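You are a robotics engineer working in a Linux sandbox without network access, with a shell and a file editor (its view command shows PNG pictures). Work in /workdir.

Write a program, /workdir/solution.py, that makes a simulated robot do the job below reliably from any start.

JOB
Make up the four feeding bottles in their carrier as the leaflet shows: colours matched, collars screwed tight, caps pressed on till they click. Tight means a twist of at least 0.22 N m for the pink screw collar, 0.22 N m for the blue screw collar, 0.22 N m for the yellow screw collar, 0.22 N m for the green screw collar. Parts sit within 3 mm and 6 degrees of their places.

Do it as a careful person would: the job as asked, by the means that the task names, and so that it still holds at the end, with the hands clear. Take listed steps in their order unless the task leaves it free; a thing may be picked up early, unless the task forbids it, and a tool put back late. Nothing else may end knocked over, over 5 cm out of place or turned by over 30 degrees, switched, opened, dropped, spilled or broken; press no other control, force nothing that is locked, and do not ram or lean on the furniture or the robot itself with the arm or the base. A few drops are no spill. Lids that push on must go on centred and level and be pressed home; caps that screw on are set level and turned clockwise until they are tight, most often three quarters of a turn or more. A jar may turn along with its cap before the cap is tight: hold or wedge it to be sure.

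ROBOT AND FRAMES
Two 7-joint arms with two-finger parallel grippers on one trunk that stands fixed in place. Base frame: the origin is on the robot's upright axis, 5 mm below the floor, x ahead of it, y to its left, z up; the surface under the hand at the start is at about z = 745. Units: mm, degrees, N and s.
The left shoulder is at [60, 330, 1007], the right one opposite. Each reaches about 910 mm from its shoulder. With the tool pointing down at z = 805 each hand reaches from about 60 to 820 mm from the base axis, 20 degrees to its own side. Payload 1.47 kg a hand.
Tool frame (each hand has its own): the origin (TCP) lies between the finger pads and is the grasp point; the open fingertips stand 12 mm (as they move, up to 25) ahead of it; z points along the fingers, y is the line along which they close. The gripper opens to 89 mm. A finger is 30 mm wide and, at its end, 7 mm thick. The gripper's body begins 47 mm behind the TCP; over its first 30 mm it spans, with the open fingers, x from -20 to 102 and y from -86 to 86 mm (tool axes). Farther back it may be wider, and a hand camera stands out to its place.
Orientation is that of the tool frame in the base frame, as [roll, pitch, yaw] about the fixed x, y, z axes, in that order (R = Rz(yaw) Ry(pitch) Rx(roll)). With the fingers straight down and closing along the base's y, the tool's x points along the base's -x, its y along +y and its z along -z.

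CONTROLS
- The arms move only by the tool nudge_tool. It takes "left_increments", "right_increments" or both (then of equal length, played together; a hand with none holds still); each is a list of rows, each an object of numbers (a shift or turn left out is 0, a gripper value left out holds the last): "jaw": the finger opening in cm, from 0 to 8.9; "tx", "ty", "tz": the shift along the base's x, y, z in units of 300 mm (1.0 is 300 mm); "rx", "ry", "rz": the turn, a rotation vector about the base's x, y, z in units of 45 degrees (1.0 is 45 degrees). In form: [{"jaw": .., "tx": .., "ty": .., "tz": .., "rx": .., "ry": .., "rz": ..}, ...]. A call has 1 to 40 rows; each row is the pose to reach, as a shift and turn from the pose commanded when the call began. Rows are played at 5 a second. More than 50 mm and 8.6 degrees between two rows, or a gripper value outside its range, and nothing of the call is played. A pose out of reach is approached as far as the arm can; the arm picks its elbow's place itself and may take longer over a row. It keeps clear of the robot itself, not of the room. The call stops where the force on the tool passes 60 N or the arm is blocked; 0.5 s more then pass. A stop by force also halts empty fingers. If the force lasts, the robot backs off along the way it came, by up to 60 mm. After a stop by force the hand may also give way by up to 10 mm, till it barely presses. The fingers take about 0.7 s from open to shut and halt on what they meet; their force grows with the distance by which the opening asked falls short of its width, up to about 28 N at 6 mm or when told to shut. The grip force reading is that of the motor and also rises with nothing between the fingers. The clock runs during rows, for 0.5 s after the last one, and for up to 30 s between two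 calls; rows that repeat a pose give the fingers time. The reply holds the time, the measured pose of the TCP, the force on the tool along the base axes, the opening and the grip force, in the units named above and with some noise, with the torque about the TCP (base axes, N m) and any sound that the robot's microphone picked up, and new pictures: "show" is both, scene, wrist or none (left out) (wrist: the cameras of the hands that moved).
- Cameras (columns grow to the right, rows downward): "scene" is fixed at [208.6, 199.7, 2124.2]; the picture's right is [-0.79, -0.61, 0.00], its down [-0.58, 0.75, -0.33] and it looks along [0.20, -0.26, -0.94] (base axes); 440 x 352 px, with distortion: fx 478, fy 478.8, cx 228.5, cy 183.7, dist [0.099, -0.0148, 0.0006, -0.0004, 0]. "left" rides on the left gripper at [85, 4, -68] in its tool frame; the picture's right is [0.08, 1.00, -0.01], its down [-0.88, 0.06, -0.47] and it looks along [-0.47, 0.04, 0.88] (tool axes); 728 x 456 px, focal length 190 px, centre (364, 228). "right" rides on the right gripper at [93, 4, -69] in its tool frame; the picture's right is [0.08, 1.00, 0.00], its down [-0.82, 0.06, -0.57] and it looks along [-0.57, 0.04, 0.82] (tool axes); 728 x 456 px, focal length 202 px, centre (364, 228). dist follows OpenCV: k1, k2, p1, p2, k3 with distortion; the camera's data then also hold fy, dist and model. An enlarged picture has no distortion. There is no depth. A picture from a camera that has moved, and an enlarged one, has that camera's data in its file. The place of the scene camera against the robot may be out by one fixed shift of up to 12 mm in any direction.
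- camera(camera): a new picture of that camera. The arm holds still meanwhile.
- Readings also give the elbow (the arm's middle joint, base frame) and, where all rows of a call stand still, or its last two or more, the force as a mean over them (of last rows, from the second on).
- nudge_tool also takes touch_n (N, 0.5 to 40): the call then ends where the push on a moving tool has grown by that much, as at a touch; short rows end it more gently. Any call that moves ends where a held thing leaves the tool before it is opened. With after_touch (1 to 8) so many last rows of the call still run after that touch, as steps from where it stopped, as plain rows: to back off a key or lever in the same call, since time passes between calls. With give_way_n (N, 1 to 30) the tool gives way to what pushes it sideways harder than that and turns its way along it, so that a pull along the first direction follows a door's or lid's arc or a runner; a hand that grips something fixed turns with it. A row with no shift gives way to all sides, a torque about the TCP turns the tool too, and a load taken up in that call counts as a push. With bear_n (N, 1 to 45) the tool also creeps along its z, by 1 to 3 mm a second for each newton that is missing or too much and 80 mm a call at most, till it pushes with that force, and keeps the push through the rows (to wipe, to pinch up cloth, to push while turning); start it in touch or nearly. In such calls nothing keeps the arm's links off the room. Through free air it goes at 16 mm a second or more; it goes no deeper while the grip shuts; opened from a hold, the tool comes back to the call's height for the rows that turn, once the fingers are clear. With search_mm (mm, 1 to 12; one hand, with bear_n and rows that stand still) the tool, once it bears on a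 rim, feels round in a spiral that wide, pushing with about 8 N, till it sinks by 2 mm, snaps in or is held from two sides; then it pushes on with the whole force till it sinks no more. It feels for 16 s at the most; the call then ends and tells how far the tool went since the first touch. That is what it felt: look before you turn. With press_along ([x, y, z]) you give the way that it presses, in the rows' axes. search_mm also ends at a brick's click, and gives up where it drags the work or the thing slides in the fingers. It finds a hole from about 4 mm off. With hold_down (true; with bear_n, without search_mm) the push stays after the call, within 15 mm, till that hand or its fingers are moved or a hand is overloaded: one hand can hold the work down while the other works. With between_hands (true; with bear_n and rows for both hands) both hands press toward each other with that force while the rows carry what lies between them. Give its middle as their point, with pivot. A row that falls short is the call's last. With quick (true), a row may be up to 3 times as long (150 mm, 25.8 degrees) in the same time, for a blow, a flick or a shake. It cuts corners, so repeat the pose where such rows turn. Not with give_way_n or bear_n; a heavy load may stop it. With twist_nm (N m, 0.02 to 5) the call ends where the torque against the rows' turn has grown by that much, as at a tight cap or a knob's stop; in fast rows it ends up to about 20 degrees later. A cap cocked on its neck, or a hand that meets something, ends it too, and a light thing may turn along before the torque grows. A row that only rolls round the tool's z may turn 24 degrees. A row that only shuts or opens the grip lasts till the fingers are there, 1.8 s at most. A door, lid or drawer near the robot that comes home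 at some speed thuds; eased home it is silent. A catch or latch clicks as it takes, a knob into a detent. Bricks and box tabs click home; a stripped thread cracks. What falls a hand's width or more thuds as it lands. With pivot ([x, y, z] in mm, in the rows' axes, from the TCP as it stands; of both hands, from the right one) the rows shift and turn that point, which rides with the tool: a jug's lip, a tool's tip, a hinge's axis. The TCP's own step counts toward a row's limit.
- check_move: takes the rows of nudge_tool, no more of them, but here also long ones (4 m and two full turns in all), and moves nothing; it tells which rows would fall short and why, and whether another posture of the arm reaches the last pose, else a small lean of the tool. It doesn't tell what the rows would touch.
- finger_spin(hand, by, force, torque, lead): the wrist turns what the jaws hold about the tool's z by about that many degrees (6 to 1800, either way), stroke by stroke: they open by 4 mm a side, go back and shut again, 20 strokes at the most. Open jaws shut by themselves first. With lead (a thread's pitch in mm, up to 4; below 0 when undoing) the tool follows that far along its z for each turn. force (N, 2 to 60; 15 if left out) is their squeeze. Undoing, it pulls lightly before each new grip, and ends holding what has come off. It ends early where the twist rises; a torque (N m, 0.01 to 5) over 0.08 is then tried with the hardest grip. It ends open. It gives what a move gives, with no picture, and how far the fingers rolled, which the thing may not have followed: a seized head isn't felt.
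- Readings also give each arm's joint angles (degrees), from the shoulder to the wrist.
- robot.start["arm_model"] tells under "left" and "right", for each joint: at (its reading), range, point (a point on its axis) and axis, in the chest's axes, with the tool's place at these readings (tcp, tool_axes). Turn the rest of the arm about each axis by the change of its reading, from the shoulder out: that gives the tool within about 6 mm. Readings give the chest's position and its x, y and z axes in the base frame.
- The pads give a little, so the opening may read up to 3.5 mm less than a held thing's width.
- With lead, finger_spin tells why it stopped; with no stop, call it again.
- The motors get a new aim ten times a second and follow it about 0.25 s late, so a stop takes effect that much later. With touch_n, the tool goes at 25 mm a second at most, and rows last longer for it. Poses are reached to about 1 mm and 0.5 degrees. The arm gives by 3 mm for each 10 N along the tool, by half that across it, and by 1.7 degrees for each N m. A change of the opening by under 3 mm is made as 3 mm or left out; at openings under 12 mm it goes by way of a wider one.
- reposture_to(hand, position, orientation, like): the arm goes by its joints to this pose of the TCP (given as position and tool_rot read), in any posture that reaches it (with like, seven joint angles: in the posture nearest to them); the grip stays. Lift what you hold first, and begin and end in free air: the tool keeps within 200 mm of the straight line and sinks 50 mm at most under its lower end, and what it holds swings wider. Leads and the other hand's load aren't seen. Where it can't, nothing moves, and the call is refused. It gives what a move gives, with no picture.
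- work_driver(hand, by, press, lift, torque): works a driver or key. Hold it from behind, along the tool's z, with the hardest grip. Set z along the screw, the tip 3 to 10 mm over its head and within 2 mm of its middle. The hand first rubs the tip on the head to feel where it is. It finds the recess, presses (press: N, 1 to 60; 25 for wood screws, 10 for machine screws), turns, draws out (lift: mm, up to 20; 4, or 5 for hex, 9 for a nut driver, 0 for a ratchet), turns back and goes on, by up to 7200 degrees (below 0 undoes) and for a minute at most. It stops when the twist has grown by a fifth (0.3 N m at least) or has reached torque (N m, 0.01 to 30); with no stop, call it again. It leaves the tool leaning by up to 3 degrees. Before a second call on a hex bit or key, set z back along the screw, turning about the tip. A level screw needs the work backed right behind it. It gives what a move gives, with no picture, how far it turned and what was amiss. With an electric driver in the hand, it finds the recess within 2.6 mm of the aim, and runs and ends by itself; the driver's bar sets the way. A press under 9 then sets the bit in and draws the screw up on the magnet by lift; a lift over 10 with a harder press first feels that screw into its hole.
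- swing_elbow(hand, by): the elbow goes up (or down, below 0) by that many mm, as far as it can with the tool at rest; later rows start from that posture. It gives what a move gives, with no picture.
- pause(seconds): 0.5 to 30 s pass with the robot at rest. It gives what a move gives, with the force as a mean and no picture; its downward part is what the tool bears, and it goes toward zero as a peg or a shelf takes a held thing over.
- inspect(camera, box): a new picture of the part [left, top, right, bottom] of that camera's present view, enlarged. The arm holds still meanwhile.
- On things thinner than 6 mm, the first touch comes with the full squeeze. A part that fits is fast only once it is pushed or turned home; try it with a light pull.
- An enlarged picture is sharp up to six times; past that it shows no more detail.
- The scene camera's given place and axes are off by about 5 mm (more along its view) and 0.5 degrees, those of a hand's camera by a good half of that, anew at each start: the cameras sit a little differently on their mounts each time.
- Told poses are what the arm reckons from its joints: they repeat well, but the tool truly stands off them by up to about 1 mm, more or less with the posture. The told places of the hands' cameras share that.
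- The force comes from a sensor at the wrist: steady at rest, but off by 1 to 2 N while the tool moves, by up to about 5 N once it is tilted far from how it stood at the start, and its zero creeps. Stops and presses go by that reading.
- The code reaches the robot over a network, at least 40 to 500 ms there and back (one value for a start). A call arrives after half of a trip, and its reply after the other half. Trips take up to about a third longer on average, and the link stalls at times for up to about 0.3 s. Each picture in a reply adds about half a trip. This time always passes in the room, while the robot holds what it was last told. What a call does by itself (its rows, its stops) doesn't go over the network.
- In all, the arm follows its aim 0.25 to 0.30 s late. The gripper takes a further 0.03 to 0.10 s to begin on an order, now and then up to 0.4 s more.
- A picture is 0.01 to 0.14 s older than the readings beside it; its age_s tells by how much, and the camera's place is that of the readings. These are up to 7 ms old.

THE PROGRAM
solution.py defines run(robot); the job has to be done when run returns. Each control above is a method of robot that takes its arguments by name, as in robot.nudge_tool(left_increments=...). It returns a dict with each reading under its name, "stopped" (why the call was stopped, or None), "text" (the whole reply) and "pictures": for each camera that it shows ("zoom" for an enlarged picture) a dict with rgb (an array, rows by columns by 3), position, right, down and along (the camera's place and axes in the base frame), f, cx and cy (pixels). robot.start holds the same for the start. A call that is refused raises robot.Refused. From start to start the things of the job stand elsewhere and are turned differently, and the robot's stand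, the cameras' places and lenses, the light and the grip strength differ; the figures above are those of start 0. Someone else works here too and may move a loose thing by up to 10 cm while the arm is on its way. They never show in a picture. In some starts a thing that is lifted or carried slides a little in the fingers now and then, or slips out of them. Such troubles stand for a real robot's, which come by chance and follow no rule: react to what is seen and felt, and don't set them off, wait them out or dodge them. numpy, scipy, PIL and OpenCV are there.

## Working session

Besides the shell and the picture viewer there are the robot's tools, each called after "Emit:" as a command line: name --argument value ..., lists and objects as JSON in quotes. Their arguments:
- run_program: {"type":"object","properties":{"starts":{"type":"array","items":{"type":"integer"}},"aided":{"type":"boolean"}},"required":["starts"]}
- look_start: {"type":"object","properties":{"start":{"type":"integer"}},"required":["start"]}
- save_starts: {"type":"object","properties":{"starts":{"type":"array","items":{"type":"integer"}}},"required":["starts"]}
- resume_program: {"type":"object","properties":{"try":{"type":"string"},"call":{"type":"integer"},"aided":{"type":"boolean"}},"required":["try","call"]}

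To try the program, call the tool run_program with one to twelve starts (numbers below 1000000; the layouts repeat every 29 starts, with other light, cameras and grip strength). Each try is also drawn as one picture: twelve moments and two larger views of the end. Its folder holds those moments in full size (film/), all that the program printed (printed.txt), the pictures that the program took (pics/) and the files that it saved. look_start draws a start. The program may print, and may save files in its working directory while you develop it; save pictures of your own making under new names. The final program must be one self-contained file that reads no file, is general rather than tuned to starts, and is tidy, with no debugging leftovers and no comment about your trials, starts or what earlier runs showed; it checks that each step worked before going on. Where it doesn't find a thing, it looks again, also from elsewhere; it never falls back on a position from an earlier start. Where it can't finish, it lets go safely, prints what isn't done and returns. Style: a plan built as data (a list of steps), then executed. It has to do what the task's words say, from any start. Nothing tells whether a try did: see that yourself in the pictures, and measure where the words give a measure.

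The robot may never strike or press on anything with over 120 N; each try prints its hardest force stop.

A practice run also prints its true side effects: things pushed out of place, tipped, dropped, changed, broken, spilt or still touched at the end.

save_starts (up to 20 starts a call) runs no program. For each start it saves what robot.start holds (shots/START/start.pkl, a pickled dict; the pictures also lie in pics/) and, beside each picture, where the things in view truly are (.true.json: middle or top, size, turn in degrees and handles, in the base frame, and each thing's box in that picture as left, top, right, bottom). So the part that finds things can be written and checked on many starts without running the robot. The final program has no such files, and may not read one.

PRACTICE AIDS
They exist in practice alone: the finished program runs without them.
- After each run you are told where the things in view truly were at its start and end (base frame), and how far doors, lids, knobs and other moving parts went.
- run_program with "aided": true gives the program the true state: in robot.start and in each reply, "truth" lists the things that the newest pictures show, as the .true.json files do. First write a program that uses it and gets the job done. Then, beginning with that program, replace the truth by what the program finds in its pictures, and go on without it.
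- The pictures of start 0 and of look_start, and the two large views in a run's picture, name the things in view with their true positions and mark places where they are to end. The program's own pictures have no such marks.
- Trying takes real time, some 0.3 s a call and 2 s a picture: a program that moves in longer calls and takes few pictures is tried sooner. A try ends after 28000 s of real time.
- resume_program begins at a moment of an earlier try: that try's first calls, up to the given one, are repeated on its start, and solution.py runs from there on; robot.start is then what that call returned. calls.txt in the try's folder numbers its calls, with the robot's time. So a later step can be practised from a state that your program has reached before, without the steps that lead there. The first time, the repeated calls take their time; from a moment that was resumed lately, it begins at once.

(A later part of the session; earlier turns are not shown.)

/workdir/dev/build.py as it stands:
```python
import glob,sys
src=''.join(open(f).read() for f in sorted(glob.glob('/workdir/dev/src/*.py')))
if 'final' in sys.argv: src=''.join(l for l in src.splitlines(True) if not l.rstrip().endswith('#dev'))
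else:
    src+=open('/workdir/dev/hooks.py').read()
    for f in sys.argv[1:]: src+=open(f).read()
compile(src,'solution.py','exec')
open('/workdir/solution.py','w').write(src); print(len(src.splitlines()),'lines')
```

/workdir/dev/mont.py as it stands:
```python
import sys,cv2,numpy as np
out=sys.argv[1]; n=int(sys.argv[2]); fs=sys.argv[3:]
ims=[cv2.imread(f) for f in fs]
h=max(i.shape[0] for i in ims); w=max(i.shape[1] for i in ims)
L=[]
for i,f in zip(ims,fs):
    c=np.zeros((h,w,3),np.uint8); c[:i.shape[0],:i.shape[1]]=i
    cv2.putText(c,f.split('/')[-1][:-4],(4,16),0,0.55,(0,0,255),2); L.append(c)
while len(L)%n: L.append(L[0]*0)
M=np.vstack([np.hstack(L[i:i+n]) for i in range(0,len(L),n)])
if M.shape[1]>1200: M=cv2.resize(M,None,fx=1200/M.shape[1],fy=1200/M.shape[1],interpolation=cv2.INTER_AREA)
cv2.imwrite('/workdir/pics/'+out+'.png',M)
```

Emit:
run_program --starts '[29,31,33,35,37,40,42,47]'

```text
start 29: the program ran to its end; ended at 1425 s after 584 calls; force stops 0; side effects: none; picture: runs/029_start29/film.png
truly, at the start (base frame, mm): bottle carrier middle [597.0, -92.0, 764.0], turned -107.0 degrees; pink feeding bottle middle [685.0, 91.0, 808.0], turned 176.0 degrees; vent tube middle [678.0, 184.0, 790.0], turned -57.0 degrees; latex teat middle [547.0, 180.0, 770.0], turned 160.0 degrees; blue feeding bottle middle [642.0, -289.0, 808.0], turned -137.0 degrees; vent tube middle [628.0, 132.0, 790.0], turned -80.0 degrees; latex teat middle [468.0, 119.0, 770.0], turned -125.0 degrees; yellow feeding bottle middle [686.0, 255.0, 808.0], turned 19.0 degrees; vent tube middle [657.0, -409.0, 764.0], turned -23.0 degrees; latex teat middle [519.0, -357.0, 770.0], turned 152.0 degrees; green feeding bottle middle [631.0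, -509.0, 808.0], turned 166.0 degrees; vent tube middle [569.0, -410.0, 790.0], turned 117.0 degrees; latex teat middle [403.0, -407.0, 770.0], turned -157.0 degrees; pink screw collar middle [529.0, -291.0, 762.0], turned -56.0 degrees; teat cap middle [616.0, 210.0, 771.0], turned -95.0 degrees; blue screw collar middle [531.0, 276.0, 762.0], turned 90.0 degrees
truly, at the end (base frame, mm): bottle carrier middle [597.0, -92.0, 764.0], turned -107.0 degrees; pink feeding bottle middle [658.0, -59.0, 815.0], turned 99.0 degrees; latex teat middle [565.0, -30.0, 896.0], turned 179.0 degrees; blue feeding bottle middle [630.0, -153.0, 815.0], turned -117.0 degrees; vent tube middle [536.0, -125.0, 848.0], turned -100.0 degrees; latex teat middle [484.0, 136.0, 779.0], turned -120.0 degrees; yellow feeding bottle middle [565.0, -31.0, 815.0], turned -11.0 degrees; vent tube middle [658.0, -59.0, 848.0], turned 111.0 degrees; latex teat middle [658.0, -59.0, 896.0], turned 82.0 degrees; green feeding bottle middle [536.0, -125.0, 815.0], turned -154.0 degrees; vent tube middle [565.0, -30.0, 848.0], turned 99.0 degrees; latex teat middle [629.0, -153.0, 896.0], turned -127.0 degrees; pink screw collar middle [529.0, -291.0, 762.0], turned -56.0 degrees; teat cap middle [614.0, 210.0, 771.0], turned -94.0 degrees; blue screw collar middle [532.0, 276.0, 762.0], turned 90.0 degrees; teat cap middle [536.0, 114.0, 771.0], turned -141.0 degrees
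stand the bottles in their pockets: the bottle slipped out of the left hand
put in the vent tubes: the fingers missed the tube
put on the teats: the teat slipped out of the right hand
put on the teats: the teat is not where it was seen
put on the teats: the teat is not where it was seen
put on the teats: no teat was found that a hand can take
put on the teats: no teat was found that a hand can take
put on the teats: no teat was found that a hand can take
put on the teats: no teat was found that a hand can take
Not done: the pink pocket (no collar, no cap, not screwed tight, not clicked shut)
Not done: the blue pocket (no collar, no cap, not screwed tight, not clicked shut)
Not done: the green pocket (no teat, no collar, no cap, not screwed tight, not clicked shut)
Not done: the yellow pocket (no collar, no cap, not screwed tight, not clicked shut)

start 31: the program ran to its end; ended at 2069 s after 928 calls; force stops 0; side effects: none; picture: runs/029_start31/film.png
truly, at the start (base frame, mm): bottle carrier middle [527.0, 11.0, 749.0], turned -97.0 degrees; pink feeding bottle middle [494.0, -359.0, 790.0], turned -173.0 degrees; vent tube middle [632.0, 283.0, 773.0], turned -14.0 degrees; latex teat middle [482.0, 314.0, 754.0], turned -91.0 degrees; blue feeding bottle middle [531.0, -170.0, 790.0], turned 158.0 degrees; vent tube middle [571.0, 250.0, 773.0], turned -23.0 degrees; latex teat middle [426.0, 270.0, 754.0], turned 67.0 degrees; yellow feeding bottle middle [637.0, 398.0, 790.0], turned 133.0 degrees; vent tube middle [535.0, -280.0, 749.0], turned -43.0 degrees; latex teat middle [378.0, -269.0, 754.0], turned -67.0 degrees; green feeding bottle middle [641.0, 217.0, 790.0], turned 49.0 degrees; vent tube middle [438.0, -289.0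, 773.0], turned -16.0 degrees; latex teat middle [312.0, -265.0, 754.0], turned -75.0 degrees; pink screw collar middle [315.0, -196.0, 746.0], turned 18.0 degrees; teat cap middle [581.0, 322.0, 755.0], turned -4.0 degrees; blue screw collar middle [431.0, 381.0, 746.0], turned -103.0 degrees
truly, at the end (base frame, mm): bottle carrier middle [529.0, 11.0, 749.0], turned -97.0 degrees; pink feeding bottle middle [581.0, 51.0, 796.0], turned -131.0 degrees; vent tube middle [569.0, -41.0, 828.0], turned -51.0 degrees; latex teat middle [582.0, 50.0, 873.0], turned -149.0 degrees; blue feeding bottle middle [569.0, -41.0, 796.0], turned 168.0 degrees; vent tube middle [488.0, 63.0, 828.0], turned -39.0 degrees; latex teat middle [569.0, -40.0, 873.0], turned 27.0 degrees; yellow feeding bottle middle [489.0, 63.0, 796.0], turned 94.0 degrees; vent tube middle [582.0, 50.0, 828.0], turned 123.0 degrees; latex teat middle [489.0, 62.0, 873.0], turned -140.0 degrees; green feeding bottle middle [477.0, -31.0, 796.0], turned -13.0 degrees; vent tube middle [477.0, -30.0, 828.0], turned 14.0 degrees; latex teat middle [477.0, -31.0, 873.0], turned -56.0 degrees; pink screw collar middle [581.0, 51.0, 852.0], turned -162.0 degrees; teat cap middle [569.0, -41.0, 878.0], turned -95.0 degrees; blue screw collar middle [569.0, -41.0, 852.0], turned 113.0 degrees
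stand the bottles in their pockets: the bottle slipped out of the left hand
put on the teats: the teat slipped out of the left hand
screw on the collars: the collar slipped out of the left hand
press on the caps: the cap slipped out of the left hand
All four bottles are made up.

start 33: the program ran to its end; ended at 2013 s after 960 calls; force stops 0; side effects: none; picture: runs/029_start33/film.png
truly, at the start (base frame, mm): bottle carrier middle [597.0, -51.0, 763.0], turned -69.0 degrees; pink feeding bottle middle [610.0, -277.0, 802.0], turned -100.0 degrees; vent tube middle [637.0, 254.0, 786.0], turned 12.0 degrees; latex teat middle [496.0, 265.0, 768.0], turned 120.0 degrees; blue feeding bottle middle [637.0, 319.0, 802.0], turned 52.0 degrees; vent tube middle [552.0, 199.0, 786.0], turned -79.0 degrees; latex teat middle [446.0, 224.0, 768.0], turned -71.0 degrees; yellow feeding bottle middle [610.0, 148.0, 802.0], turned 78.0 degrees; vent tube middle [708.0, -375.0, 759.0], turned 40.0 degrees; latex teat middle [481.0, -367.0, 768.0], turned 108.0 degrees; green feeding bottle middle [633.0, -413.0, 802.0], turned -80.0 degrees; vent tube middle [567.0, -382.0, 786.0], turned 35.0 degrees; latex teat middle [431.0, -405.0, 768.0], turned 146.0 degrees; pink screw collar middle [409.0, -305.0, 761.0], turned 35.0 degrees; teat cap middle [571.0, 298.0, 769.0], turned 38.0 degrees; blue screw collar middle [497.0, 331.0, 761.0], turned 68.0 degrees
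truly, at the end (base frame, mm): bottle carrier middle [598.0, -50.0, 763.0], turned -68.0 degrees; pink feeding bottle middle [624.0, 7.0, 808.0], turned -64.0 degrees; vent tube middle [624.0, 7.0, 838.0], turned -8.0 degrees; latex teat middle [624.0, 7.0, 881.0], turned -14.0 degrees; blue feeding bottle middle [656.0, -74.0, 808.0], turned 60.0 degrees; vent tube middle [541.0, -26.0, 838.0], turned -108.0 degrees; latex teat middle [541.0, -26.0, 881.0], turned -4.0 degrees; yellow feeding bottle middle [542.0, -26.0, 808.0], turned 115.0 degrees; vent tube middle [575.0, -107.0, 838.0], turned 177.0 degrees; latex teat middle [574.0, -107.0, 881.0], turned 37.0 degrees; green feeding bottle middle [574.0, -107.0, 808.0], turned -61.0 degrees; vent tube middle [656.0, -75.0, 838.0], turned 63.0 degrees; latex teat middle [656.0, -74.0, 881.0], turned 168.0 degrees; pink screw collar middle [624.0, 7.0, 861.0], turned 169.0 degrees; teat cap middle [624.0, 7.0, 885.0], turned 8.0 degrees; blue screw collar middle [656.0, -74.0, 861.0], turned 141.0 degrees
stand the bottles in their pockets: the bottle slipped out of the left hand
put on the teats: the teat slipped out of the left hand
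screw on the collars: the collar slipped out of the right hand
screw on the collars: the cap slipped out of the right hand
All four bottles are made up.

start 35: the program ran to its end; ended at 2042 s after 936 calls; force stops 0; side effects: none; picture: runs/029_start35/film.png
truly, at the start (base frame, mm): bottle carrier middle [537.0, 56.0, 758.0], turned -85.0 degrees; pink feeding bottle middle [649.0, -120.0, 801.0], turned 176.0 degrees; vent tube middle [689.0, 281.0, 756.0], turned -122.0 degrees; latex teat middle [501.0, 319.0, 763.0], turned -12.0 degrees; blue feeding bottle middle [616.0, 426.0, 801.0], turned 2.0 degrees; vent tube middle [554.0, 295.0, 783.0], turned 93.0 degrees; latex teat middle [440.0, 248.0, 763.0], turned -150.0 degrees; yellow feeding bottle middle [670.0, -286.0, 801.0], turned 135.0 degrees; vent tube middle [738.0, -171.0, 754.0], turned 79.0 degrees; latex teat middle [524.0, -230.0, 763.0], turned 64.0 degrees; green feeding bottle middle [633.0, 233.0, 801.0], turned -175.0 degrees; vent tube middle [599.0, -265.0, 783.0], turned -109.0 degrees; latex teat middle [469.0, -272.0, 763.0], turned -177.0 degrees; pink screw collar middle [440.0, -212.0, 755.0], turned -71.0 degrees; teat cap middle [558.0, 374.0, 765.0], turned 179.0 degrees; blue screw collar middle [433.0, 334.0, 755.0], turned -5.0 degrees
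truly, at the end (base frame, mm): bottle carrier middle [537.0, 55.0, 758.0], turned -85.0 degrees; pink feeding bottle middle [580.0, 107.0, 808.0], turned -160.0 degrees; vent tube middle [483.0, 98.0, 840.0], turned -7.0 degrees; latex teat middle [483.0, 98.0, 888.0], turned -11.0 degrees; blue feeding bottle middle [590.0, 11.0, 808.0], turned -38.0 degrees; vent tube middle [494.0, 2.0, 840.0], turned 54.0 degrees; latex teat middle [580.0, 106.0, 888.0], turned -161.0 degrees; yellow feeding bottle middle [483.0, 98.0, 808.0], turned -175.0 degrees; vent tube middle [580.0, 107.0, 840.0], turned -150.0 degrees; latex teat middle [590.0, 10.0, 888.0], turned 64.0 degrees; green feeding bottle middle [493.0, 1.0, 808.0], turned 155.0 degrees; vent tube middle [590.0, 10.0, 840.0], turned -89.0 degrees; latex teat middle [493.0, 2.0, 888.0], turned -98.0 degrees; pink screw collar middle [580.0, 107.0, 866.0], turned 157.0 degrees; teat cap middle [590.0, 11.0, 892.0], turned 149.0 degrees; blue screw collar middle [590.0, 11.0, 866.0], turned 166.0 degrees
stand the bottles in their pockets: the bottle slipped out of the left hand
put on the teats: the teat slipped out of the left hand
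screw on the collars: the collar slipped out of the left hand
press on the caps: the cap slipped out of the left hand
All four bottles are made up.

start 37: the program ran to its end; ended at 2268 s after 1064 calls; force stops 0; side effects: none; picture: runs/029_start37/film.png
truly, at the start (base frame, mm): bottle carrier middle [610.0, -1.0, 754.0], turned 101.0 degrees; pink feeding bottle middle [652.0, 204.0, 796.0], turned -87.0 degrees; vent tube middle [741.0, 291.0, 752.0], turned -77.0 degrees; latex teat middle [570.0, 334.0, 759.0], turned 166.0 degrees; blue feeding bottle middle [703.0, 403.0, 796.0], turned -72.0 degrees; vent tube middle [618.0, 301.0, 779.0], turned 6.0 degrees; latex teat middle [472.0, 316.0, 759.0], turned 126.0 degrees; yellow feeding bottle middle [659.0, -339.0, 796.0], turned 169.0 degrees; vent tube middle [805.0, -239.0, 750.0], turned 28.0 degrees; latex teat middle [492.0, -273.0, 759.0], turned -55.0 degrees; green feeding bottle middle [637.0, -170.0, 796.0], turned 149.0 degrees; vent tube middle [561.0, -317.0, 779.0], turned -67.0 degrees; latex teat middle [428.0, -305.0, 759.0], turned -81.0 degrees; pink screw collar middle [424.0, -228.0, 751.0], turned -124.0 degrees; teat cap middle [623.0, 372.0, 761.0], turned -94.0 degrees; blue screw collar middle [512.0, -198.0, 751.0], turned -34.0 degrees
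truly, at the end (base frame, mm): bottle carrier middle [609.0, 0.0, 754.0], turned 101.0 degrees; pink feeding bottle middle [572.0, -55.0, 802.0], turned -127.0 degrees; vent tube middle [572.0, -54.0, 834.0], turned -10.0 degrees; latex teat middle [647.0, 55.0, 880.0], turned 116.0 degrees; blue feeding bottle middle [554.0, 37.0, 802.0], turned -113.0 degrees; vent tube middle [555.0, 37.0, 834.0], turned -25.0 degrees; latex teat middle [555.0, 37.0, 880.0], turned 125.0 degrees; yellow feeding bottle middle [664.0, -38.0, 802.0], turned -162.0 degrees; vent tube middle [647.0, 55.0, 834.0], turned 124.0 degrees; latex teat middle [664.0, -38.0, 880.0], turned -55.0 degrees; green feeding bottle middle [647.0, 54.0, 802.0], turned 114.0 degrees; vent tube middle [664.0, -38.0, 834.0], turned -37.0 degrees; latex teat middle [573.0, -54.0, 880.0], turned -70.0 degrees; pink screw collar middle [572.0, -55.0, 859.0], turned -15.0 degrees; teat cap middle [664.0, -38.0, 885.0], turned -124.0 degrees; blue screw collar middle [554.0, 37.0, 859.0], turned 85.0 degrees
stand the bottles in their pockets: the bottle slipped out of the right hand
stand the bottles in their pockets: no bottle was found that a hand can take
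stand the bottles in their pockets: no bottle was found that a hand can take
stand the bottles in their pockets: no bottle was found that a hand can take
put on the teats: the teat slipped out of the right hand
screw on the collars: the collar slipped out of the left hand
press on the caps: the cap slipped out of the right hand
All four bottles are made up.

start 40: the program ran to its end; ended at 2356 s after 953 calls; force stops 0; side effects: none; picture: runs/029_start40/film.png
truly, at the start (base frame, mm): bottle carrier middle [526.0, -42.0, 759.0], turned -119.0 degrees; pink feeding bottle middle [618.0, -441.0, 802.0], turned -135.0 degrees; vent tube middle [663.0, 278.0, 784.0], turned -119.0 degrees; latex teat middle [525.0, 249.0, 764.0], turned -18.0 degrees; blue feeding bottle middle [630.0, 379.0, 802.0], turned -93.0 degrees; vent tube middle [599.0, 224.0, 784.0], turned -50.0 degrees; latex teat middle [430.0, 188.0, 764.0], turned 171.0 degrees; yellow feeding bottle middle [654.0, 183.0, 802.0], turned 86.0 degrees; vent tube middle [725.0, -359.0, 755.0], turned -118.0 degrees; latex teat middle [488.0, -321.0, 764.0], turned -59.0 degrees; green feeding bottle middle [617.0, -264.0, 802.0], turned 154.0 degrees; vent tube middle [552.0, -360.0, 784.0], turned 103.0 degrees; latex teat middle [404.0, -390.0, 764.0], turned -138.0 degrees; pink screw collar middle [465.0, -223.0, 756.0], turned -54.0 degrees; teat cap middle [594.0, 305.0, 766.0], turned 110.0 degrees; blue screw collar middle [417.0, -289.0, 756.0], turned 72.0 degrees
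truly, at the end (base frame, mm): bottle carrier middle [527.0, -42.0, 759.0], turned -120.0 degrees; pink feeding bottle middle [594.0, -24.0, 809.0], turned -95.0 degrees; vent tube middle [546.0, -108.0, 842.0], turned -149.0 degrees; latex teat middle [461.0, -59.0, 889.0], turned -93.0 degrees; blue feeding bottle middle [546.0, -108.0, 809.0], turned -144.0 degrees; vent tube middle [509.0, 26.0, 842.0], turned -69.0 degrees; latex teat middle [509.0, 26.0, 889.0], turned 31.0 degrees; yellow feeding bottle middle [510.0, 25.0, 809.0], turned 25.0 degrees; vent tube middle [461.0, -59.0, 842.0], turned -47.0 degrees; latex teat middle [594.0, -24.0, 889.0], turned -49.0 degrees; green feeding bottle middle [461.0, -59.0, 809.0], turned 172.0 degrees; vent tube middle [594.0, -24.0, 842.0], turned 133.0 degrees; latex teat middle [546.0, -108.0, 889.0], turned -109.0 degrees; pink screw collar middle [594.0, -24.0, 867.0], turned 78.0 degrees; teat cap middle [594.0, -24.0, 894.0], turned 68.0 degrees; blue screw collar middle [546.0, -108.0, 867.0], turned 164.0 degrees
stand the bottles in their pockets: the bottle slipped out of the left hand
put on the teats: the teat slipped out of the right hand
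screw on the collars: the collar slipped out of the left hand
press on the caps: the cap slipped out of the right hand
All four bottles are made up.

start 42: the program ran to its end; ended at 2251 s after 1014 calls; force stops 0; side effects: none; picture: runs/029_start42/film.png
truly, at the start (base frame, mm): bottle carrier middle [466.0, -15.0, 755.0], turned -115.0 degrees; pink feeding bottle middle [516.0, 202.0, 794.0], turned 147.0 degrees; vent tube middle [578.0, 297.0, 753.0], turned -50.0 degrees; latex teat middle [398.0, 317.0, 760.0], turned 117.0 degrees; blue feeding bottle middle [539.0, -358.0, 794.0], turned 104.0 degrees; vent tube middle [463.0, 277.0, 778.0], turned 79.0 degrees; latex teat middle [353.0, 256.0, 760.0], turned 65.0 degrees; yellow feeding bottle middle [544.0, -227.0, 794.0], turned -117.0 degrees; vent tube middle [645.0, -307.0, 752.0], turned -4.0 degrees; latex teat middle [401.0, -292.0, 760.0], turned 6.0 degrees; green feeding bottle middle [527.0, 392.0, 794.0], turned 52.0 degrees; vent tube middle [473.0, -314.0, 778.0], turned -142.0 degrees; latex teat middle [334.0, -308.0, 760.0], turned -65.0 degrees; pink screw collar middle [369.0, -243.0, 753.0], turned 145.0 degrees; teat cap middle [482.0, 336.0, 762.0], turned 39.0 degrees; blue screw collar middle [339.0, 334.0, 753.0], turned -50.0 degrees
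truly, at the end (base frame, mm): bottle carrier middle [466.0, -15.0, 755.0], turned -115.0 degrees; pink feeding bottle middle [523.0, 6.0, 800.0], turned 159.0 degrees; vent tube middle [444.0, 42.0, 829.0], turned -27.0 degrees; latex teat middle [487.0, -72.0, 872.0], turned 82.0 degrees; blue feeding bottle middle [486.0, -73.0, 800.0], turned 129.0 degrees; vent tube middle [487.0, -72.0, 829.0], turned 36.0 degrees; latex teat middle [524.0, 5.0, 872.0], turned 45.0 degrees; yellow feeding bottle middle [444.0, 42.0, 800.0], turned -102.0 degrees; vent tube middle [407.0, -36.0, 829.0], turned -63.0 degrees; latex teat middle [445.0, 42.0, 872.0], turned 78.0 degrees; green feeding bottle middle [408.0, -36.0, 800.0], turned -8.0 degrees; vent tube middle [524.0, 5.0, 829.0], turned -104.0 degrees; latex teat middle [407.0, -36.0, 872.0], turned 21.0 degrees; pink screw collar middle [523.0, 6.0, 852.0], turned -114.0 degrees; teat cap middle [444.0, 42.0, 876.0], turned -1.0 degrees; blue screw collar middle [486.0, -73.0, 852.0], turned -18.0 degrees
stand the bottles in their pockets: the bottle slipped out of the left hand
stand the bottles in their pockets: the bottle slipped out of the right hand
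put on the teats: the teat slipped out of the right hand
screw on the collars: the collar slipped out of the left hand
screw on the collars: the left hand did not reach its goal
press on the caps: the cap slipped out of the right hand
All four bottles are made up.

start 47: the program ran to its end; ended at 1984 s after 796 calls; force stops 0; side effects: fb collar yellow is still touched; picture: runs/029_start47/film.png
truly, at the start (base frame, mm): bottle carrier middle [440.0, 109.0, 753.0], turned 18.0 degrees; pink feeding bottle middle [454.0, 546.0, 791.0], turned -41.0 degrees; vent tube middle [491.0, 440.0, 753.0], turned 136.0 degrees; latex teat middle [348.0, 397.0, 757.0], turned 66.0 degrees; blue feeding bottle middle [539.0, -242.0, 791.0], turned -137.0 degrees; vent tube middle [432.0, 380.0, 775.0], turned 159.0 degrees; latex teat middle [305.0, 335.0, 757.0], turned 38.0 degrees; yellow feeding bottle middle [498.0, -64.0, 791.0], turned -129.0 degrees; vent tube middle [722.0, -71.0, 749.0], turned 11.0 degrees; latex teat middle [412.0, -211.0, 757.0], turned 124.0 degrees; green feeding bottle middle [497.0, 378.0, 791.0], turned -53.0 degrees; vent tube middle [483.0, -221.0, 775.0], turned -21.0 degrees; latex teat middle [369.0, -259.0, 757.0], turned -159.0 degrees; pink screw collar middle [332.0, -178.0, 750.0], turned 79.0 degrees; teat cap middle [413.0, 477.0, 759.0], turned -60.0 degrees; blue screw collar middle [374.0, -123.0, 750.0], turned 85.0 degrees
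truly, at the end (base frame, mm): bottle carrier middle [441.0, 108.0, 753.0], turned 18.0 degrees; pink feeding bottle middle [386.0, 136.0, 797.0], turned 20.0 degrees; vent tube middle [496.0, 80.0, 826.0], turned -9.0 degrees; latex teat middle [468.0, 163.0, 868.0], turned -53.0 degrees; blue feeding bottle middle [469.0, 163.0, 797.0], turned -89.0 degrees; vent tube middle [386.0, 135.0, 826.0], turned 119.0 degrees; latex teat middle [386.0, 135.0, 868.0], turned -22.0 degrees; yellow feeding bottle middle [413.0, 54.0, 797.0], turned -109.0 degrees; vent tube middle [468.0, 163.0, 826.0], turned 118.0 degrees; latex teat middle [495.0, 80.0, 868.0], turned 133.0 degrees; green feeding bottle middle [495.0, 80.0, 797.0], turned -93.0 degrees; vent tube middle [413.0, 54.0, 826.0], turned 19.0 degrees; latex teat middle [413.0, 53.0, 868.0], turned -139.0 degrees; pink screw collar middle [331.0, -179.0, 750.0], turned 79.0 degrees; teat cap middle [396.0, 476.0, 759.0], turned -64.0 degrees; blue screw collar middle [469.0, 163.0, 849.0], turned 92.0 degrees
stand the bottles in their pockets: the bottle slipped out of the left hand
stand the bottles in their pockets: the bottle needs another grip
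put on the teats: the teat slipped out of the left hand
screw on the collars: the collar slipped out of the left hand
screw on the collars: the collar does not go onto its seat
screw on the collars: the fingers missed the collar
screw on the collars: the collar does not go onto its seat
screw on the collars: there is no room to set the collar down
screw on the collars: there is no room to set the collar down
screw on the collars: there is no room to set the collar down
screw on the collars: there is no room to set the collar down
take the hands clear: there is no room to set the collar down
take the hands clear: there is no room to set the collar down
take the hands clear: there is no room to set the collar down
Not done: the pink pocket (no collar, no cap, not screwed tight, not clicked shut)
Not done: the blue pocket (no cap, not clicked shut)
Not done: the green pocket (no cap, not clicked shut)
Not done: the yellow pocket (no collar, no cap, not screwed tight, not clicked shut)
```

```bash
cd /workdir; python3 dev/build.py; for d in runs/029_*; do echo "== $d"; grep "DROP\|choice\|TROUBLE\|handover" $d/log.txt | awk '$2!="choice" || $3>2.2' | cut -c1-110 | sed 's/handover.*/handover/'; done
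```

```text
1970 lines
== runs/029_start29
 206.3 DROP bottle
 211.7 TROUBLE stand the bottles in their pockets the bottle slipped out of the left hand
 270.7 choice 8.01 [762.5 134.3 777.3] 91.02 left 98.00 58.23 340 1.19 pink
 324.0 handover
 552.6 TROUBLE put in the vent tubes the fingers missed the tube
 682.9 choice 2.43 [ 497.5 -407.5  753.7] 74.12 right 58.00 23.21 230 1.02 yellow
 797.2 DROP teat
 802.8 TROUBLE put on the teats the teat slipped out of the right hand
1025.4 TROUBLE put on the teats the teat is not where it was seen
1085.6 choice 4.69 [490.4 130.9 790.1] 175.06 left 180.00 44.71 190 0.13 green
1114.2 TROUBLE put on the teats the teat is not where it was seen
1171.3 TROUBLE put on the teats no teat was found that a hand can take
1249.5 TROUBLE put on the teats no teat was found that a hand can take
1324.8 TROUBLE put on the teats no teat was found that a hand can take
1400.9 TROUBLE put on the teats no teat was found that a hand can take
== runs/029_start31
 324.5 DROP bottle
 330.5 TROUBLE stand the bottles in their pockets the bottle slipped out of the left hand
 658.5 DROP teat
 664.5 TROUBLE put on the teats the teat slipped out of the left hand
 729.3 choice 5.77 [ 397.1 -241.6  757. ] 117.20 left 122.00 42.55 350 0.15 yellow
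 771.8 handover
 977.2 DROP collar
 982.9 TROUBLE screw on the collars the collar slipped out of the left hand
1725.8 DROP cap
1731.6 TROUBLE press on the caps the cap slipped out of the left hand
1795.2 choice 4.68 [524.7 296.2 777.1] 179.59 left 180.00 54.20 180 0.15 blue
1824.5 handover
== runs/029_start33
 313.4 DROP bottle
 318.6 TROUBLE stand the bottles in their pockets the bottle slipped out of the left hand
 664.2 DROP teat
 669.7 TROUBLE put on the teats the teat slipped out of the left hand
1394.2 DROP collar
1399.5 TROUBLE screw on the collars the collar slipped out of the right hand
1489.9 DROP cap
1495.2 TROUBLE screw on the collars the cap slipped out of the right hand
1555.6 choice 4.36 [ 511.7 -212.4  746.6] 0.00 right 32.00 52.08 270 2.73 yellow
1739.6 choice 4.71 [ 479.8 -367.   789.7] 178.86 right 180.00 51.03 220 0.18 yellow
1762.7 handover
== runs/029_start35
 293.7 DROP bottle
 299.3 TROUBLE stand the bottles in their pockets the bottle slipped out of the left hand
 463.3 choice 6.19 [ 700.7 -163.   743.7] 74.85 right 82.00 44.48 190 0.11 pink
 484.5 handover
 682.5 DROP teat
 688.2 TROUBLE put on the teats the teat slipped out of the left hand
 751.1 choice 5.83 [499.6 288.  766.1] 117.50 left 135.00 44.27 0 0.48 yellow
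 795.8 handover
 997.0 DROP collar
1002.4 TROUBLE screw on the collars the collar slipped out of the left hand
1804.2 DROP cap
1809.8 TROUBLE press on the caps the cap slipped out of the left hand
== runs/029_start37
 243.2 DROP bottle
 248.2 TROUBLE stand the bottles in their pockets the bottle slipped out of the right hand
 404.7 TROUBLE stand the bottles in their pockets no bottle was found that a hand can take
 461.4 TROUBLE stand the bottles in their pockets no bottle was found that a hand can take
 544.9 TROUBLE stand the bottles in their pockets no bottle was found that a hand can take
 734.3 choice 6.64 [776.8 299.  742.1] 72.82 left 58.00 8.05 0 0.26 pink
 759.2 handover
 979.1 DROP teat
 984.3 TROUBLE put on the teats the teat slipped out of the right hand
1347.0 DROP collar
1352.1 TROUBLE screw on the collars the collar slipped out of the left hand
1979.7 DROP cap
1984.9 TROUBLE press on the caps the cap slipped out of the right hand
2042.2 choice 3.22 [ 511.3 -329.7  771.4] 101.78 right 70.00 55.21 160 1.11 blue
== runs/029_start40
 312.8 DROP bottle
 319.5 TROUBLE stand the bottles in their pockets the bottle slipped out of the left hand
 719.1 DROP teat
 725.9 TROUBLE put on the teats the teat slipped out of the right hand
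 815.8 choice 6.43 [428.8 224.9 767.3] 117.17 left 110.00 44.46 0 0.74 yellow
 870.4 handover
1688.6 DROP collar
1695.1 TROUBLE screw on the collars the collar slipped out of the left hand
1988.2 DROP cap
1994.7 TROUBLE press on the caps the cap slipped out of the right hand
== runs/029_start42
 194.1 TROUBLE stand the bottles in their pockets the bottle slipped out of the left hand
 376.9 DROP bottle
 382.5 TROUBLE stand the bottles in their pockets the bottle slipped out of the right hand
 445.0 choice 3.13 [ 763.7 -330.5  767.1] 92.08 right 70.00 49.81 160 0.30 yellow
 608.6 choice 2.52 [603.1 320.4 743.7] 71.83 left 58.00 20.57 320 1.38 yellow
 886.5 DROP teat
 892.1 TROUBLE put on the teats the teat slipped out of the right hand
1211.4 DROP collar
1217.2 TROUBLE screw on the collars the collar slipped out of the left hand
1719.1 TROUBLE screw on the collars the left hand did not reach its goal
1959.0 DROP cap
1964.4 TROUBLE press on the caps the cap slipped out of the right hand
== runs/029_start47
 343.6 DROP bottle
 350.1 TROUBLE stand the bottles in their pockets the bottle slipped out of the left hand
 415.6 choice 5.56 [449.8 541.2 767.8] 92.04 left 135.00 51.65 10 0.25 pink
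 457.6 TROUBLE stand the bottles in their pockets the bottle needs another grip
 457.6 choice 5.97 [448.2 543.  767.2] 91.61 left 122.00 51.65 10 0.19 pink
 473.2 handover
 808.0 DROP teat
 814.8 TROUBLE put on the teats the teat slipped out of the left hand
1290.5 DROP collar
1297.3 TROUBLE screw on the collars the collar slipped out of the left hand
1371.9 choice 5.05 [288.1 438.  763.2] 176.02 left 168.00 51.55 150 0.26 yellow
1409.5 handover
1502.9 TROUBLE screw on the collars the collar does not go onto its seat
1827.8 TROUBLE screw on the collars the fingers missed the collar
1983.4 TROUBLE screw on the collars the collar does not go onto its seat
1983.4 TROUBLE screw on the collars there is no room to set the collar down
1983.4 TROUBLE screw on the collars there is no room to set the collar down
1983.4 TROUBLE screw on the collars there is no room to set the collar down
1983.4 TROUBLE screw on the collars there is no room to set the collar down
```

```bash
cd /workdir; awk '$1>690' runs/029_start29/log.txt | grep "teat\|missing" | cut -c1-150
```

```text
 766.9 STEP 13 put on the teats 0 cpu 246
 782.4 shows teat latex [468.2 118.9 749.6] tilt 0.1 match 0.84 colour 0.97
 793.2 grasp teat width 33.6 opening 30.8 force 5.7
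 797.2 DROP teat
 802.8 TROUBLE put on the teats the teat slipped out of the right hand
 867.1 shows teat latex [657.6 -59.2 871.3] tilt 1.2 match 0.41 colour 0.00
 867.1 shows teat latex [ 630.  -154.   871.7] tilt 0.5 match 0.37 colour 0.00
 867.1 shows teat latex [ 536.8 -125.6  872.7] tilt 0.4 match 0.33 colour 0.00
 867.1 shows teat latex [564.6 -31.  873.1] tilt 0.6 match 0.33 colour 0.00
 867.1 stock teat latex [ 403.7 -407.   769.8] tilt 0 match 0.71
 867.1 stock teat latex [ 519.3 -357.1  769.8] tilt 0 match 0.68
 867.1 stock teat latex [547.8 180.5 769.8] tilt 0 match 0.66
 867.1 stock teat latex [495.  130.  770.1] tilt 0 match 0.35
 867.1 missing []
 867.1 STEP 14 put on the teats 1 cpu 278
 897.6 shows teat latex [ 518.9 -356.2  749.7] tilt 0.1 match 0.82 colour 0.96
 908.5 grasp teat width 33.6 opening 30.8 force 4.7
 915.2 shows teat latex [614.9 -43.7 904.8] tilt 0.6 match 0.66 colour 0.97
 921.4 placed teat left -0.6 [-0.2 -0.2 -0.6] [-0.3  0.1  0.2]
 927.3 top teat pink [-0.1 -0.  -0.3] tilt 0.0
 927.3 shows teat latex [657.8 -59.4 875.1] tilt 0.0 match 0.60 colour 0.97
 927.3 STEP 15 put on the teats 0 cpu 281
 935.1 shows teat latex [ 403.4 -406.8  749.7] tilt 0.1 match 0.84 colour 0.97
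 945.7 grasp teat width 33.6 opening 30.5 force 4.9
 952.0 shows teat latex [ 602.5 -163.4  935.1] tilt 0.1 match 0.74 colour 0.97
 959.0 placed teat left 8.4 [1.  0.2 8.4] [-0.2 -0.1 -0.2]
 968.2 top teat blue [-0.7  0.4 -0.2] tilt 0.0
 968.2 shows teat latex [ 629.1 -153.5  875.2] tilt 0.0 match 0.73 colour 0.96
 968.2 STEP 16 put on the teats 0 cpu 284
 979.4 shows teat latex [547.8 180.3 749.8] tilt 0.1 match 0.78 colour 0.96
 990.2 grasp teat width 33.6 opening 30.5 force 6.1
 996.3 shows teat latex [552.3 -21.4 945.2] tilt 0.4 match 0.60 colour 0.95
1003.2 placed teat left 9.4 [ 0.2 -0.2  9.4] [-0.5  1.4  0.2]
1012.1 top teat yellow [ 0.4 -0.2  0.2] tilt 0.1
1012.1 shows teat latex [565.1 -30.1 875.6] tilt 0.1 match 0.75 colour 0.96
1012.1 STEP 17 put on the teats 0 cpu 286
1025.4 shows teat latex [493.6 130.6 752.3] tilt 4.5 match 0.19 colour 0.57
1025.4 TROUBLE put on the teats the teat is not where it was seen
1085.6 shows teat latex [ 536.8 -125.6  872.7] tilt 0.3 match 0.34 colour 0.00
1085.6 stock teat latex [488.7 130.9 770.1] tilt 175 match 0.31
1085.6 missing []
1085.6 STEP 18 put on the teats 1 cpu 311
1114.2 shows teat latex [491.9 130.  790.3] tilt 173.3 match 0.16 colour 0.96
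1114.2 TROUBLE put on the teats the teat is not where it was seen
1171.3 shows teat latex [ 536.8 -125.5  872.9] tilt 0.3 match 0.36 colour 0.00
1171.3 stock teat latex [ 944.2 -273.9  765.6] tilt 0 match 0.30
1171.3 missing []
1171.3 STEP 19 put on the teats 2 cpu 340
1171.3 TROUBLE put on the teats no teat was found that a hand can take
1249.5 shows teat latex [ 536.3 -125.6  871.4] tilt 0.5 match 0.39 colour 0.00
1249.5 missing [('teat', 'latex', 1)]
1249.5 STEP 20 put on the teats 3 cpu 368
1249.5 TROUBLE put on the teats no teat was found that a hand can take
1324.8 shows teat latex [ 536.8 -125.6  872.6] tilt 0.4 match 0.34 colour 0.00
1324.8 stock teat latex [ 947.1 -332.4  765.6] tilt 123 match 0.30
1324.8 missing []
1324.8 STEP 21 put on the teats 4 cpu 394
1324.8 TROUBLE put on the teats no teat was found that a hand can take
1400.9 shows teat latex [ 536.8 -125.4  872.6] tilt 0.3 match 0.36 colour 0.00
1400.9 stock teat latex [ 878.4 -307.7  761. ] tilt 110 match 0.27
1400.9 missing []
1400.9 STEP 22 put on the teats 5 cpu 421
1400.9 TROUBLE put on the teats no teat was found that a hand can take
```

```bash
cd /workdir; awk '$1>1400' runs/029_start47/log.txt | grep -v "short\|unsteady\|stock c\|sag\|swung\|snug\|stroke" | cut -c1-130 | awk '!/again \[/ || (++n%6==1)' | head -70; ls runs/029_start47/k14[2-9]* runs/029_start47/k1[89]*; python3 dev/mont.py a 2 runs/029_start29/k1025_teat.jpg runs/029_start29/k1114_teat.jpg $(ls runs/029_start47/k14[2-9]*collar* | head -2)
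```

```text
1407.3 grasp collar width 51.6 opening 51.7 force 27.1
1409.5 handover [ 470.1   23.6 1026.2] [-0.2 -1.  -0. ] [ 470.   -13.9 1026.2] [-0.  1. -0.] [  6.3  13.1   1.6 122.6  85.5  91.1 
1424.1 load [ 2.1 -0.2  1.5] lean 2.7 0.45 0.49
1424.1 shows collar yellow [ 472.2    9.7 1026.1] tilt 90.6 match 0.45 colour 0.99
1426.3 shows collar yellow [ 467.6    3.7 1024.1] tilt 88.5 match 0.46 colour 0.95
1433.8 grasp collar width 51.6 opening 51.7 force 27.7
1450.0 load [ 0.2 -0.2  0.5] lean 0.4 0.37 0.42
1450.0 shows collar yellow [383.1  43.8 913.7] tilt 0.5 match 0.37 colour 0.97
1452.2 carrier [439.2 106.9 736.2] 15.5 0.34
1452.2 shows teat latex [412.9  54.3 851.4] tilt 0.0 match 0.70 colour 0.97
1458.2 placed collar left 16.2 [ 0.1  0.1 16.2] [-1.   0.3  1. ]
1464.8 load [-0.4  0.1  0.3] lean 0.6 0.36 0.40
1464.8 shows collar yellow [402.6  25.7 913.4] tilt 0.6 match 0.36 colour 0.82
1467.0 carrier [440.4 109.  736.2] 18.2 0.58
1467.0 shows teat latex [412.8  54.3 851.4] tilt 0.0 match 0.72 colour 0.97
1473.3 placed collar left 15.9 [ 0.2  0.1 15.9] [-1.3  0.   0.6]
1479.4 load [-0.1 -0.   0.1] lean 0.4 0.39 0.42
1479.4 shows collar yellow [386.9  39.3 913.5] tilt 0.5 match 0.39 colour 0.97
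1481.6 carrier [440.5 109.  736.2] 18.1 0.35
1481.6 shows teat latex [412.9  54.1 851.4] tilt 0.0 match 0.71 colour 0.97
1487.6 placed collar left 15.7 [ 0.3  0.1 15.7] [-0.8 -0.5  0.7]
1492.8 load [-0.1 -0.1  0.7] lean 1.9 0.40 0.43
1492.8 shows collar yellow [387.3  39.  913.4] tilt 1.8 match 0.40 colour 0.97
1495.0 carrier [440.4 109.3 736.2] 18.1 0.35
1495.0 shows teat latex [412.9  54.3 851.4] tilt 0.0 match 0.71 colour 0.97
1501.1 placed collar left 15.3 [-0.3 -0.  15.3] [-0.9  0.1  0.7]
1502.9 TROUBLE screw on the collars the collar does not go onto its seat
1562.5 carrier again (array([439.9, 107.7, 736.7]), np.float64(17.648452862471242), np.float64(0.5400806926220014)) (array([440. ,
1583.3 shows collar pink [386.8 134.8 844.2] tilt 0.3 match 0.18 colour 0.03
1583.3 shows collar blue [468.  161.3 843.5] tilt 0.1 match 0.22 colour 0.00
1583.3 shows cap None [496.6  79.4 845.2] tilt 9.5 match 0.25 colour 0.00
1583.3 shows collar yellow [412.5  55.1 843.7] tilt 0.3 match 0.23 colour 0.35
1583.3 missing []
1583.3 STEP 22 screw on the collars 2 cpu 275
1583.3 choice 0.44 [ 379.2 -155.3  741.1] 0.00 left 0.00 51.55 200 0.21 blue
1602.9 shows collar blue [ 375.7 -156.   748. ] tilt 16.6 match 0.69 colour 0.93
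1611.1 grasp collar width 51.6 opening 52.0 force 27.5
1618.5 load [ 0.2 -0.5 -0.2] lean 1.4 0.66 0.66
1618.5 shows collar blue [433.7 190.9 903.9] tilt 1.6 match 0.66 colour 0.85
1620.7 carrier [440.7 108.3 736.2] 17.9 0.70
1620.7 shows teat latex [468.7 162.2 851.4] tilt 0.0 match 0.70 colour 0.96
1627.9 placed collar left 2.6 [ 0.  -0.3  2.6] [0.1 0.4 0.4]
1634.5 top collar blue [0.5 0.8 2. ] tilt 0.3
1634.5 shows collar blue [469.2 163.1 845.8] tilt 0.3 match 0.69 colour 0.95
1634.5 STEP 23 screw on the collars 0 cpu 277
1634.5 twist blue 2.67 left [-0.5 -0.9 -0.2] [472.9 169.5 805.8] [ -12.8   48.4    7.6   99.9   49.7   96.2 -151.7] turner tilt 22
1657.6 shows collar blue [468.3 162.9 845.4] tilt 0.1 match 0.68 colour 0.92
1790.1 top collar blue [-0.6  0.3 -0. ] tilt 0.2
1790.1 shows collar blue [468.1 162.5 839.1] tilt 0.2 match 0.68 colour 0.90
1790.1 screwed blue twist 0.60
1798.4 STEP 24 screw on the collars 0 cpu 279
1798.4 choice 0.13 [495.8 -89.9 740. ] 0.00 right 0.00 51.55 200 0.08 yellow
1814.0 shows collar yellow [495.9 -89.4 739.9] tilt 0.2 match 0.43 colour 0.90
1826.0 grasp collar width 51.6 opening 0.0 force 22.7
1827.8 TROUBLE screw on the collars the fingers missed the collar
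1872.2 carrier again (array([439.8, 107.9, 736.5]), np.float64(17.51516792770698), np.float64(0.5627197728741664)) (array([439.8, 
1892.7 shows collar pink [386.5 134.8 843.7] tilt 0.3 match 0.18 colour 0.03
1892.7 shows cap None [470.  162.9 841.6] tilt 1.0 match 0.44 colour 0.00
1892.7 shows cap None [494.4  78.5 844.8] tilt 5.5 match 0.29 colour 0.00
1892.7 shows collar yellow [415.   47.4 838.9] tilt 0.6 match 0.31 colour 0.66
1892.7 missing []
1892.7 STEP 25 screw on the collars 1 cpu 295
1892.7 choice 0.17 [ 457.9 -103.5  740.3] 0.00 left 0.00 51.55 100 0.08 yellow
1908.2 shows collar yellow [ 458.4 -104.8  739.8] tilt 0.3 match 0.46 colour 0.94
1921.1 grasp collar width 51.6 opening 51.1 force 27.9
1927.9 load [-2.4 -0.1 -3.7] lean 4.7 0.31 0.37
1927.9 shows collar yellow [388.9  94.  907.4] tilt 4.9 match 0.37 colour 0.97
1930.1 carrier [441.2 108.3 736.2] 17.9 0.68
1930.1 shows teat latex [413.4  53.5 851.4] tilt 0.0 match 0.71 colour 0.97
1936.4 placed collar left 14.5 [ 0.4  0.1 14.5] [-0.2  0.3  0.1]
runs/029_start47/k1424_collar.jpg
runs/029_start47/k1426_collar.jpg
runs/029_start47/k1450_collar.jpg
runs/029_start47/k1452_teat.jpg
runs/029_start47/k1464_collar.jpg
runs/029_start47/k1467_teat.jpg
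runs/029_start47/k1479_collar.jpg
runs/029_start47/k1481_teat.jpg
runs/029_start47/k1492_collar.jpg
runs/029_start47/k1495_teat.jpg
runs/029_start47/k1814_collar.jpg
runs/029_start47/k1892_cap.jpg
runs/029_start47/k1892_collar.jpg
runs/029_start47/k1908_collar.jpg
runs/029_start47/k1927_collar.jpg
runs/029_start47/k1930_teat.jpg
runs/029_start47/k1943_collar.jpg
runs/029_start47/k1945_teat.jpg
runs/029_start47/k1957_collar.jpg
runs/029_start47/k1960_teat.jpg
runs/029_start47/k1972_collar.jpg
runs/029_start47/k1974_teat.jpg
```

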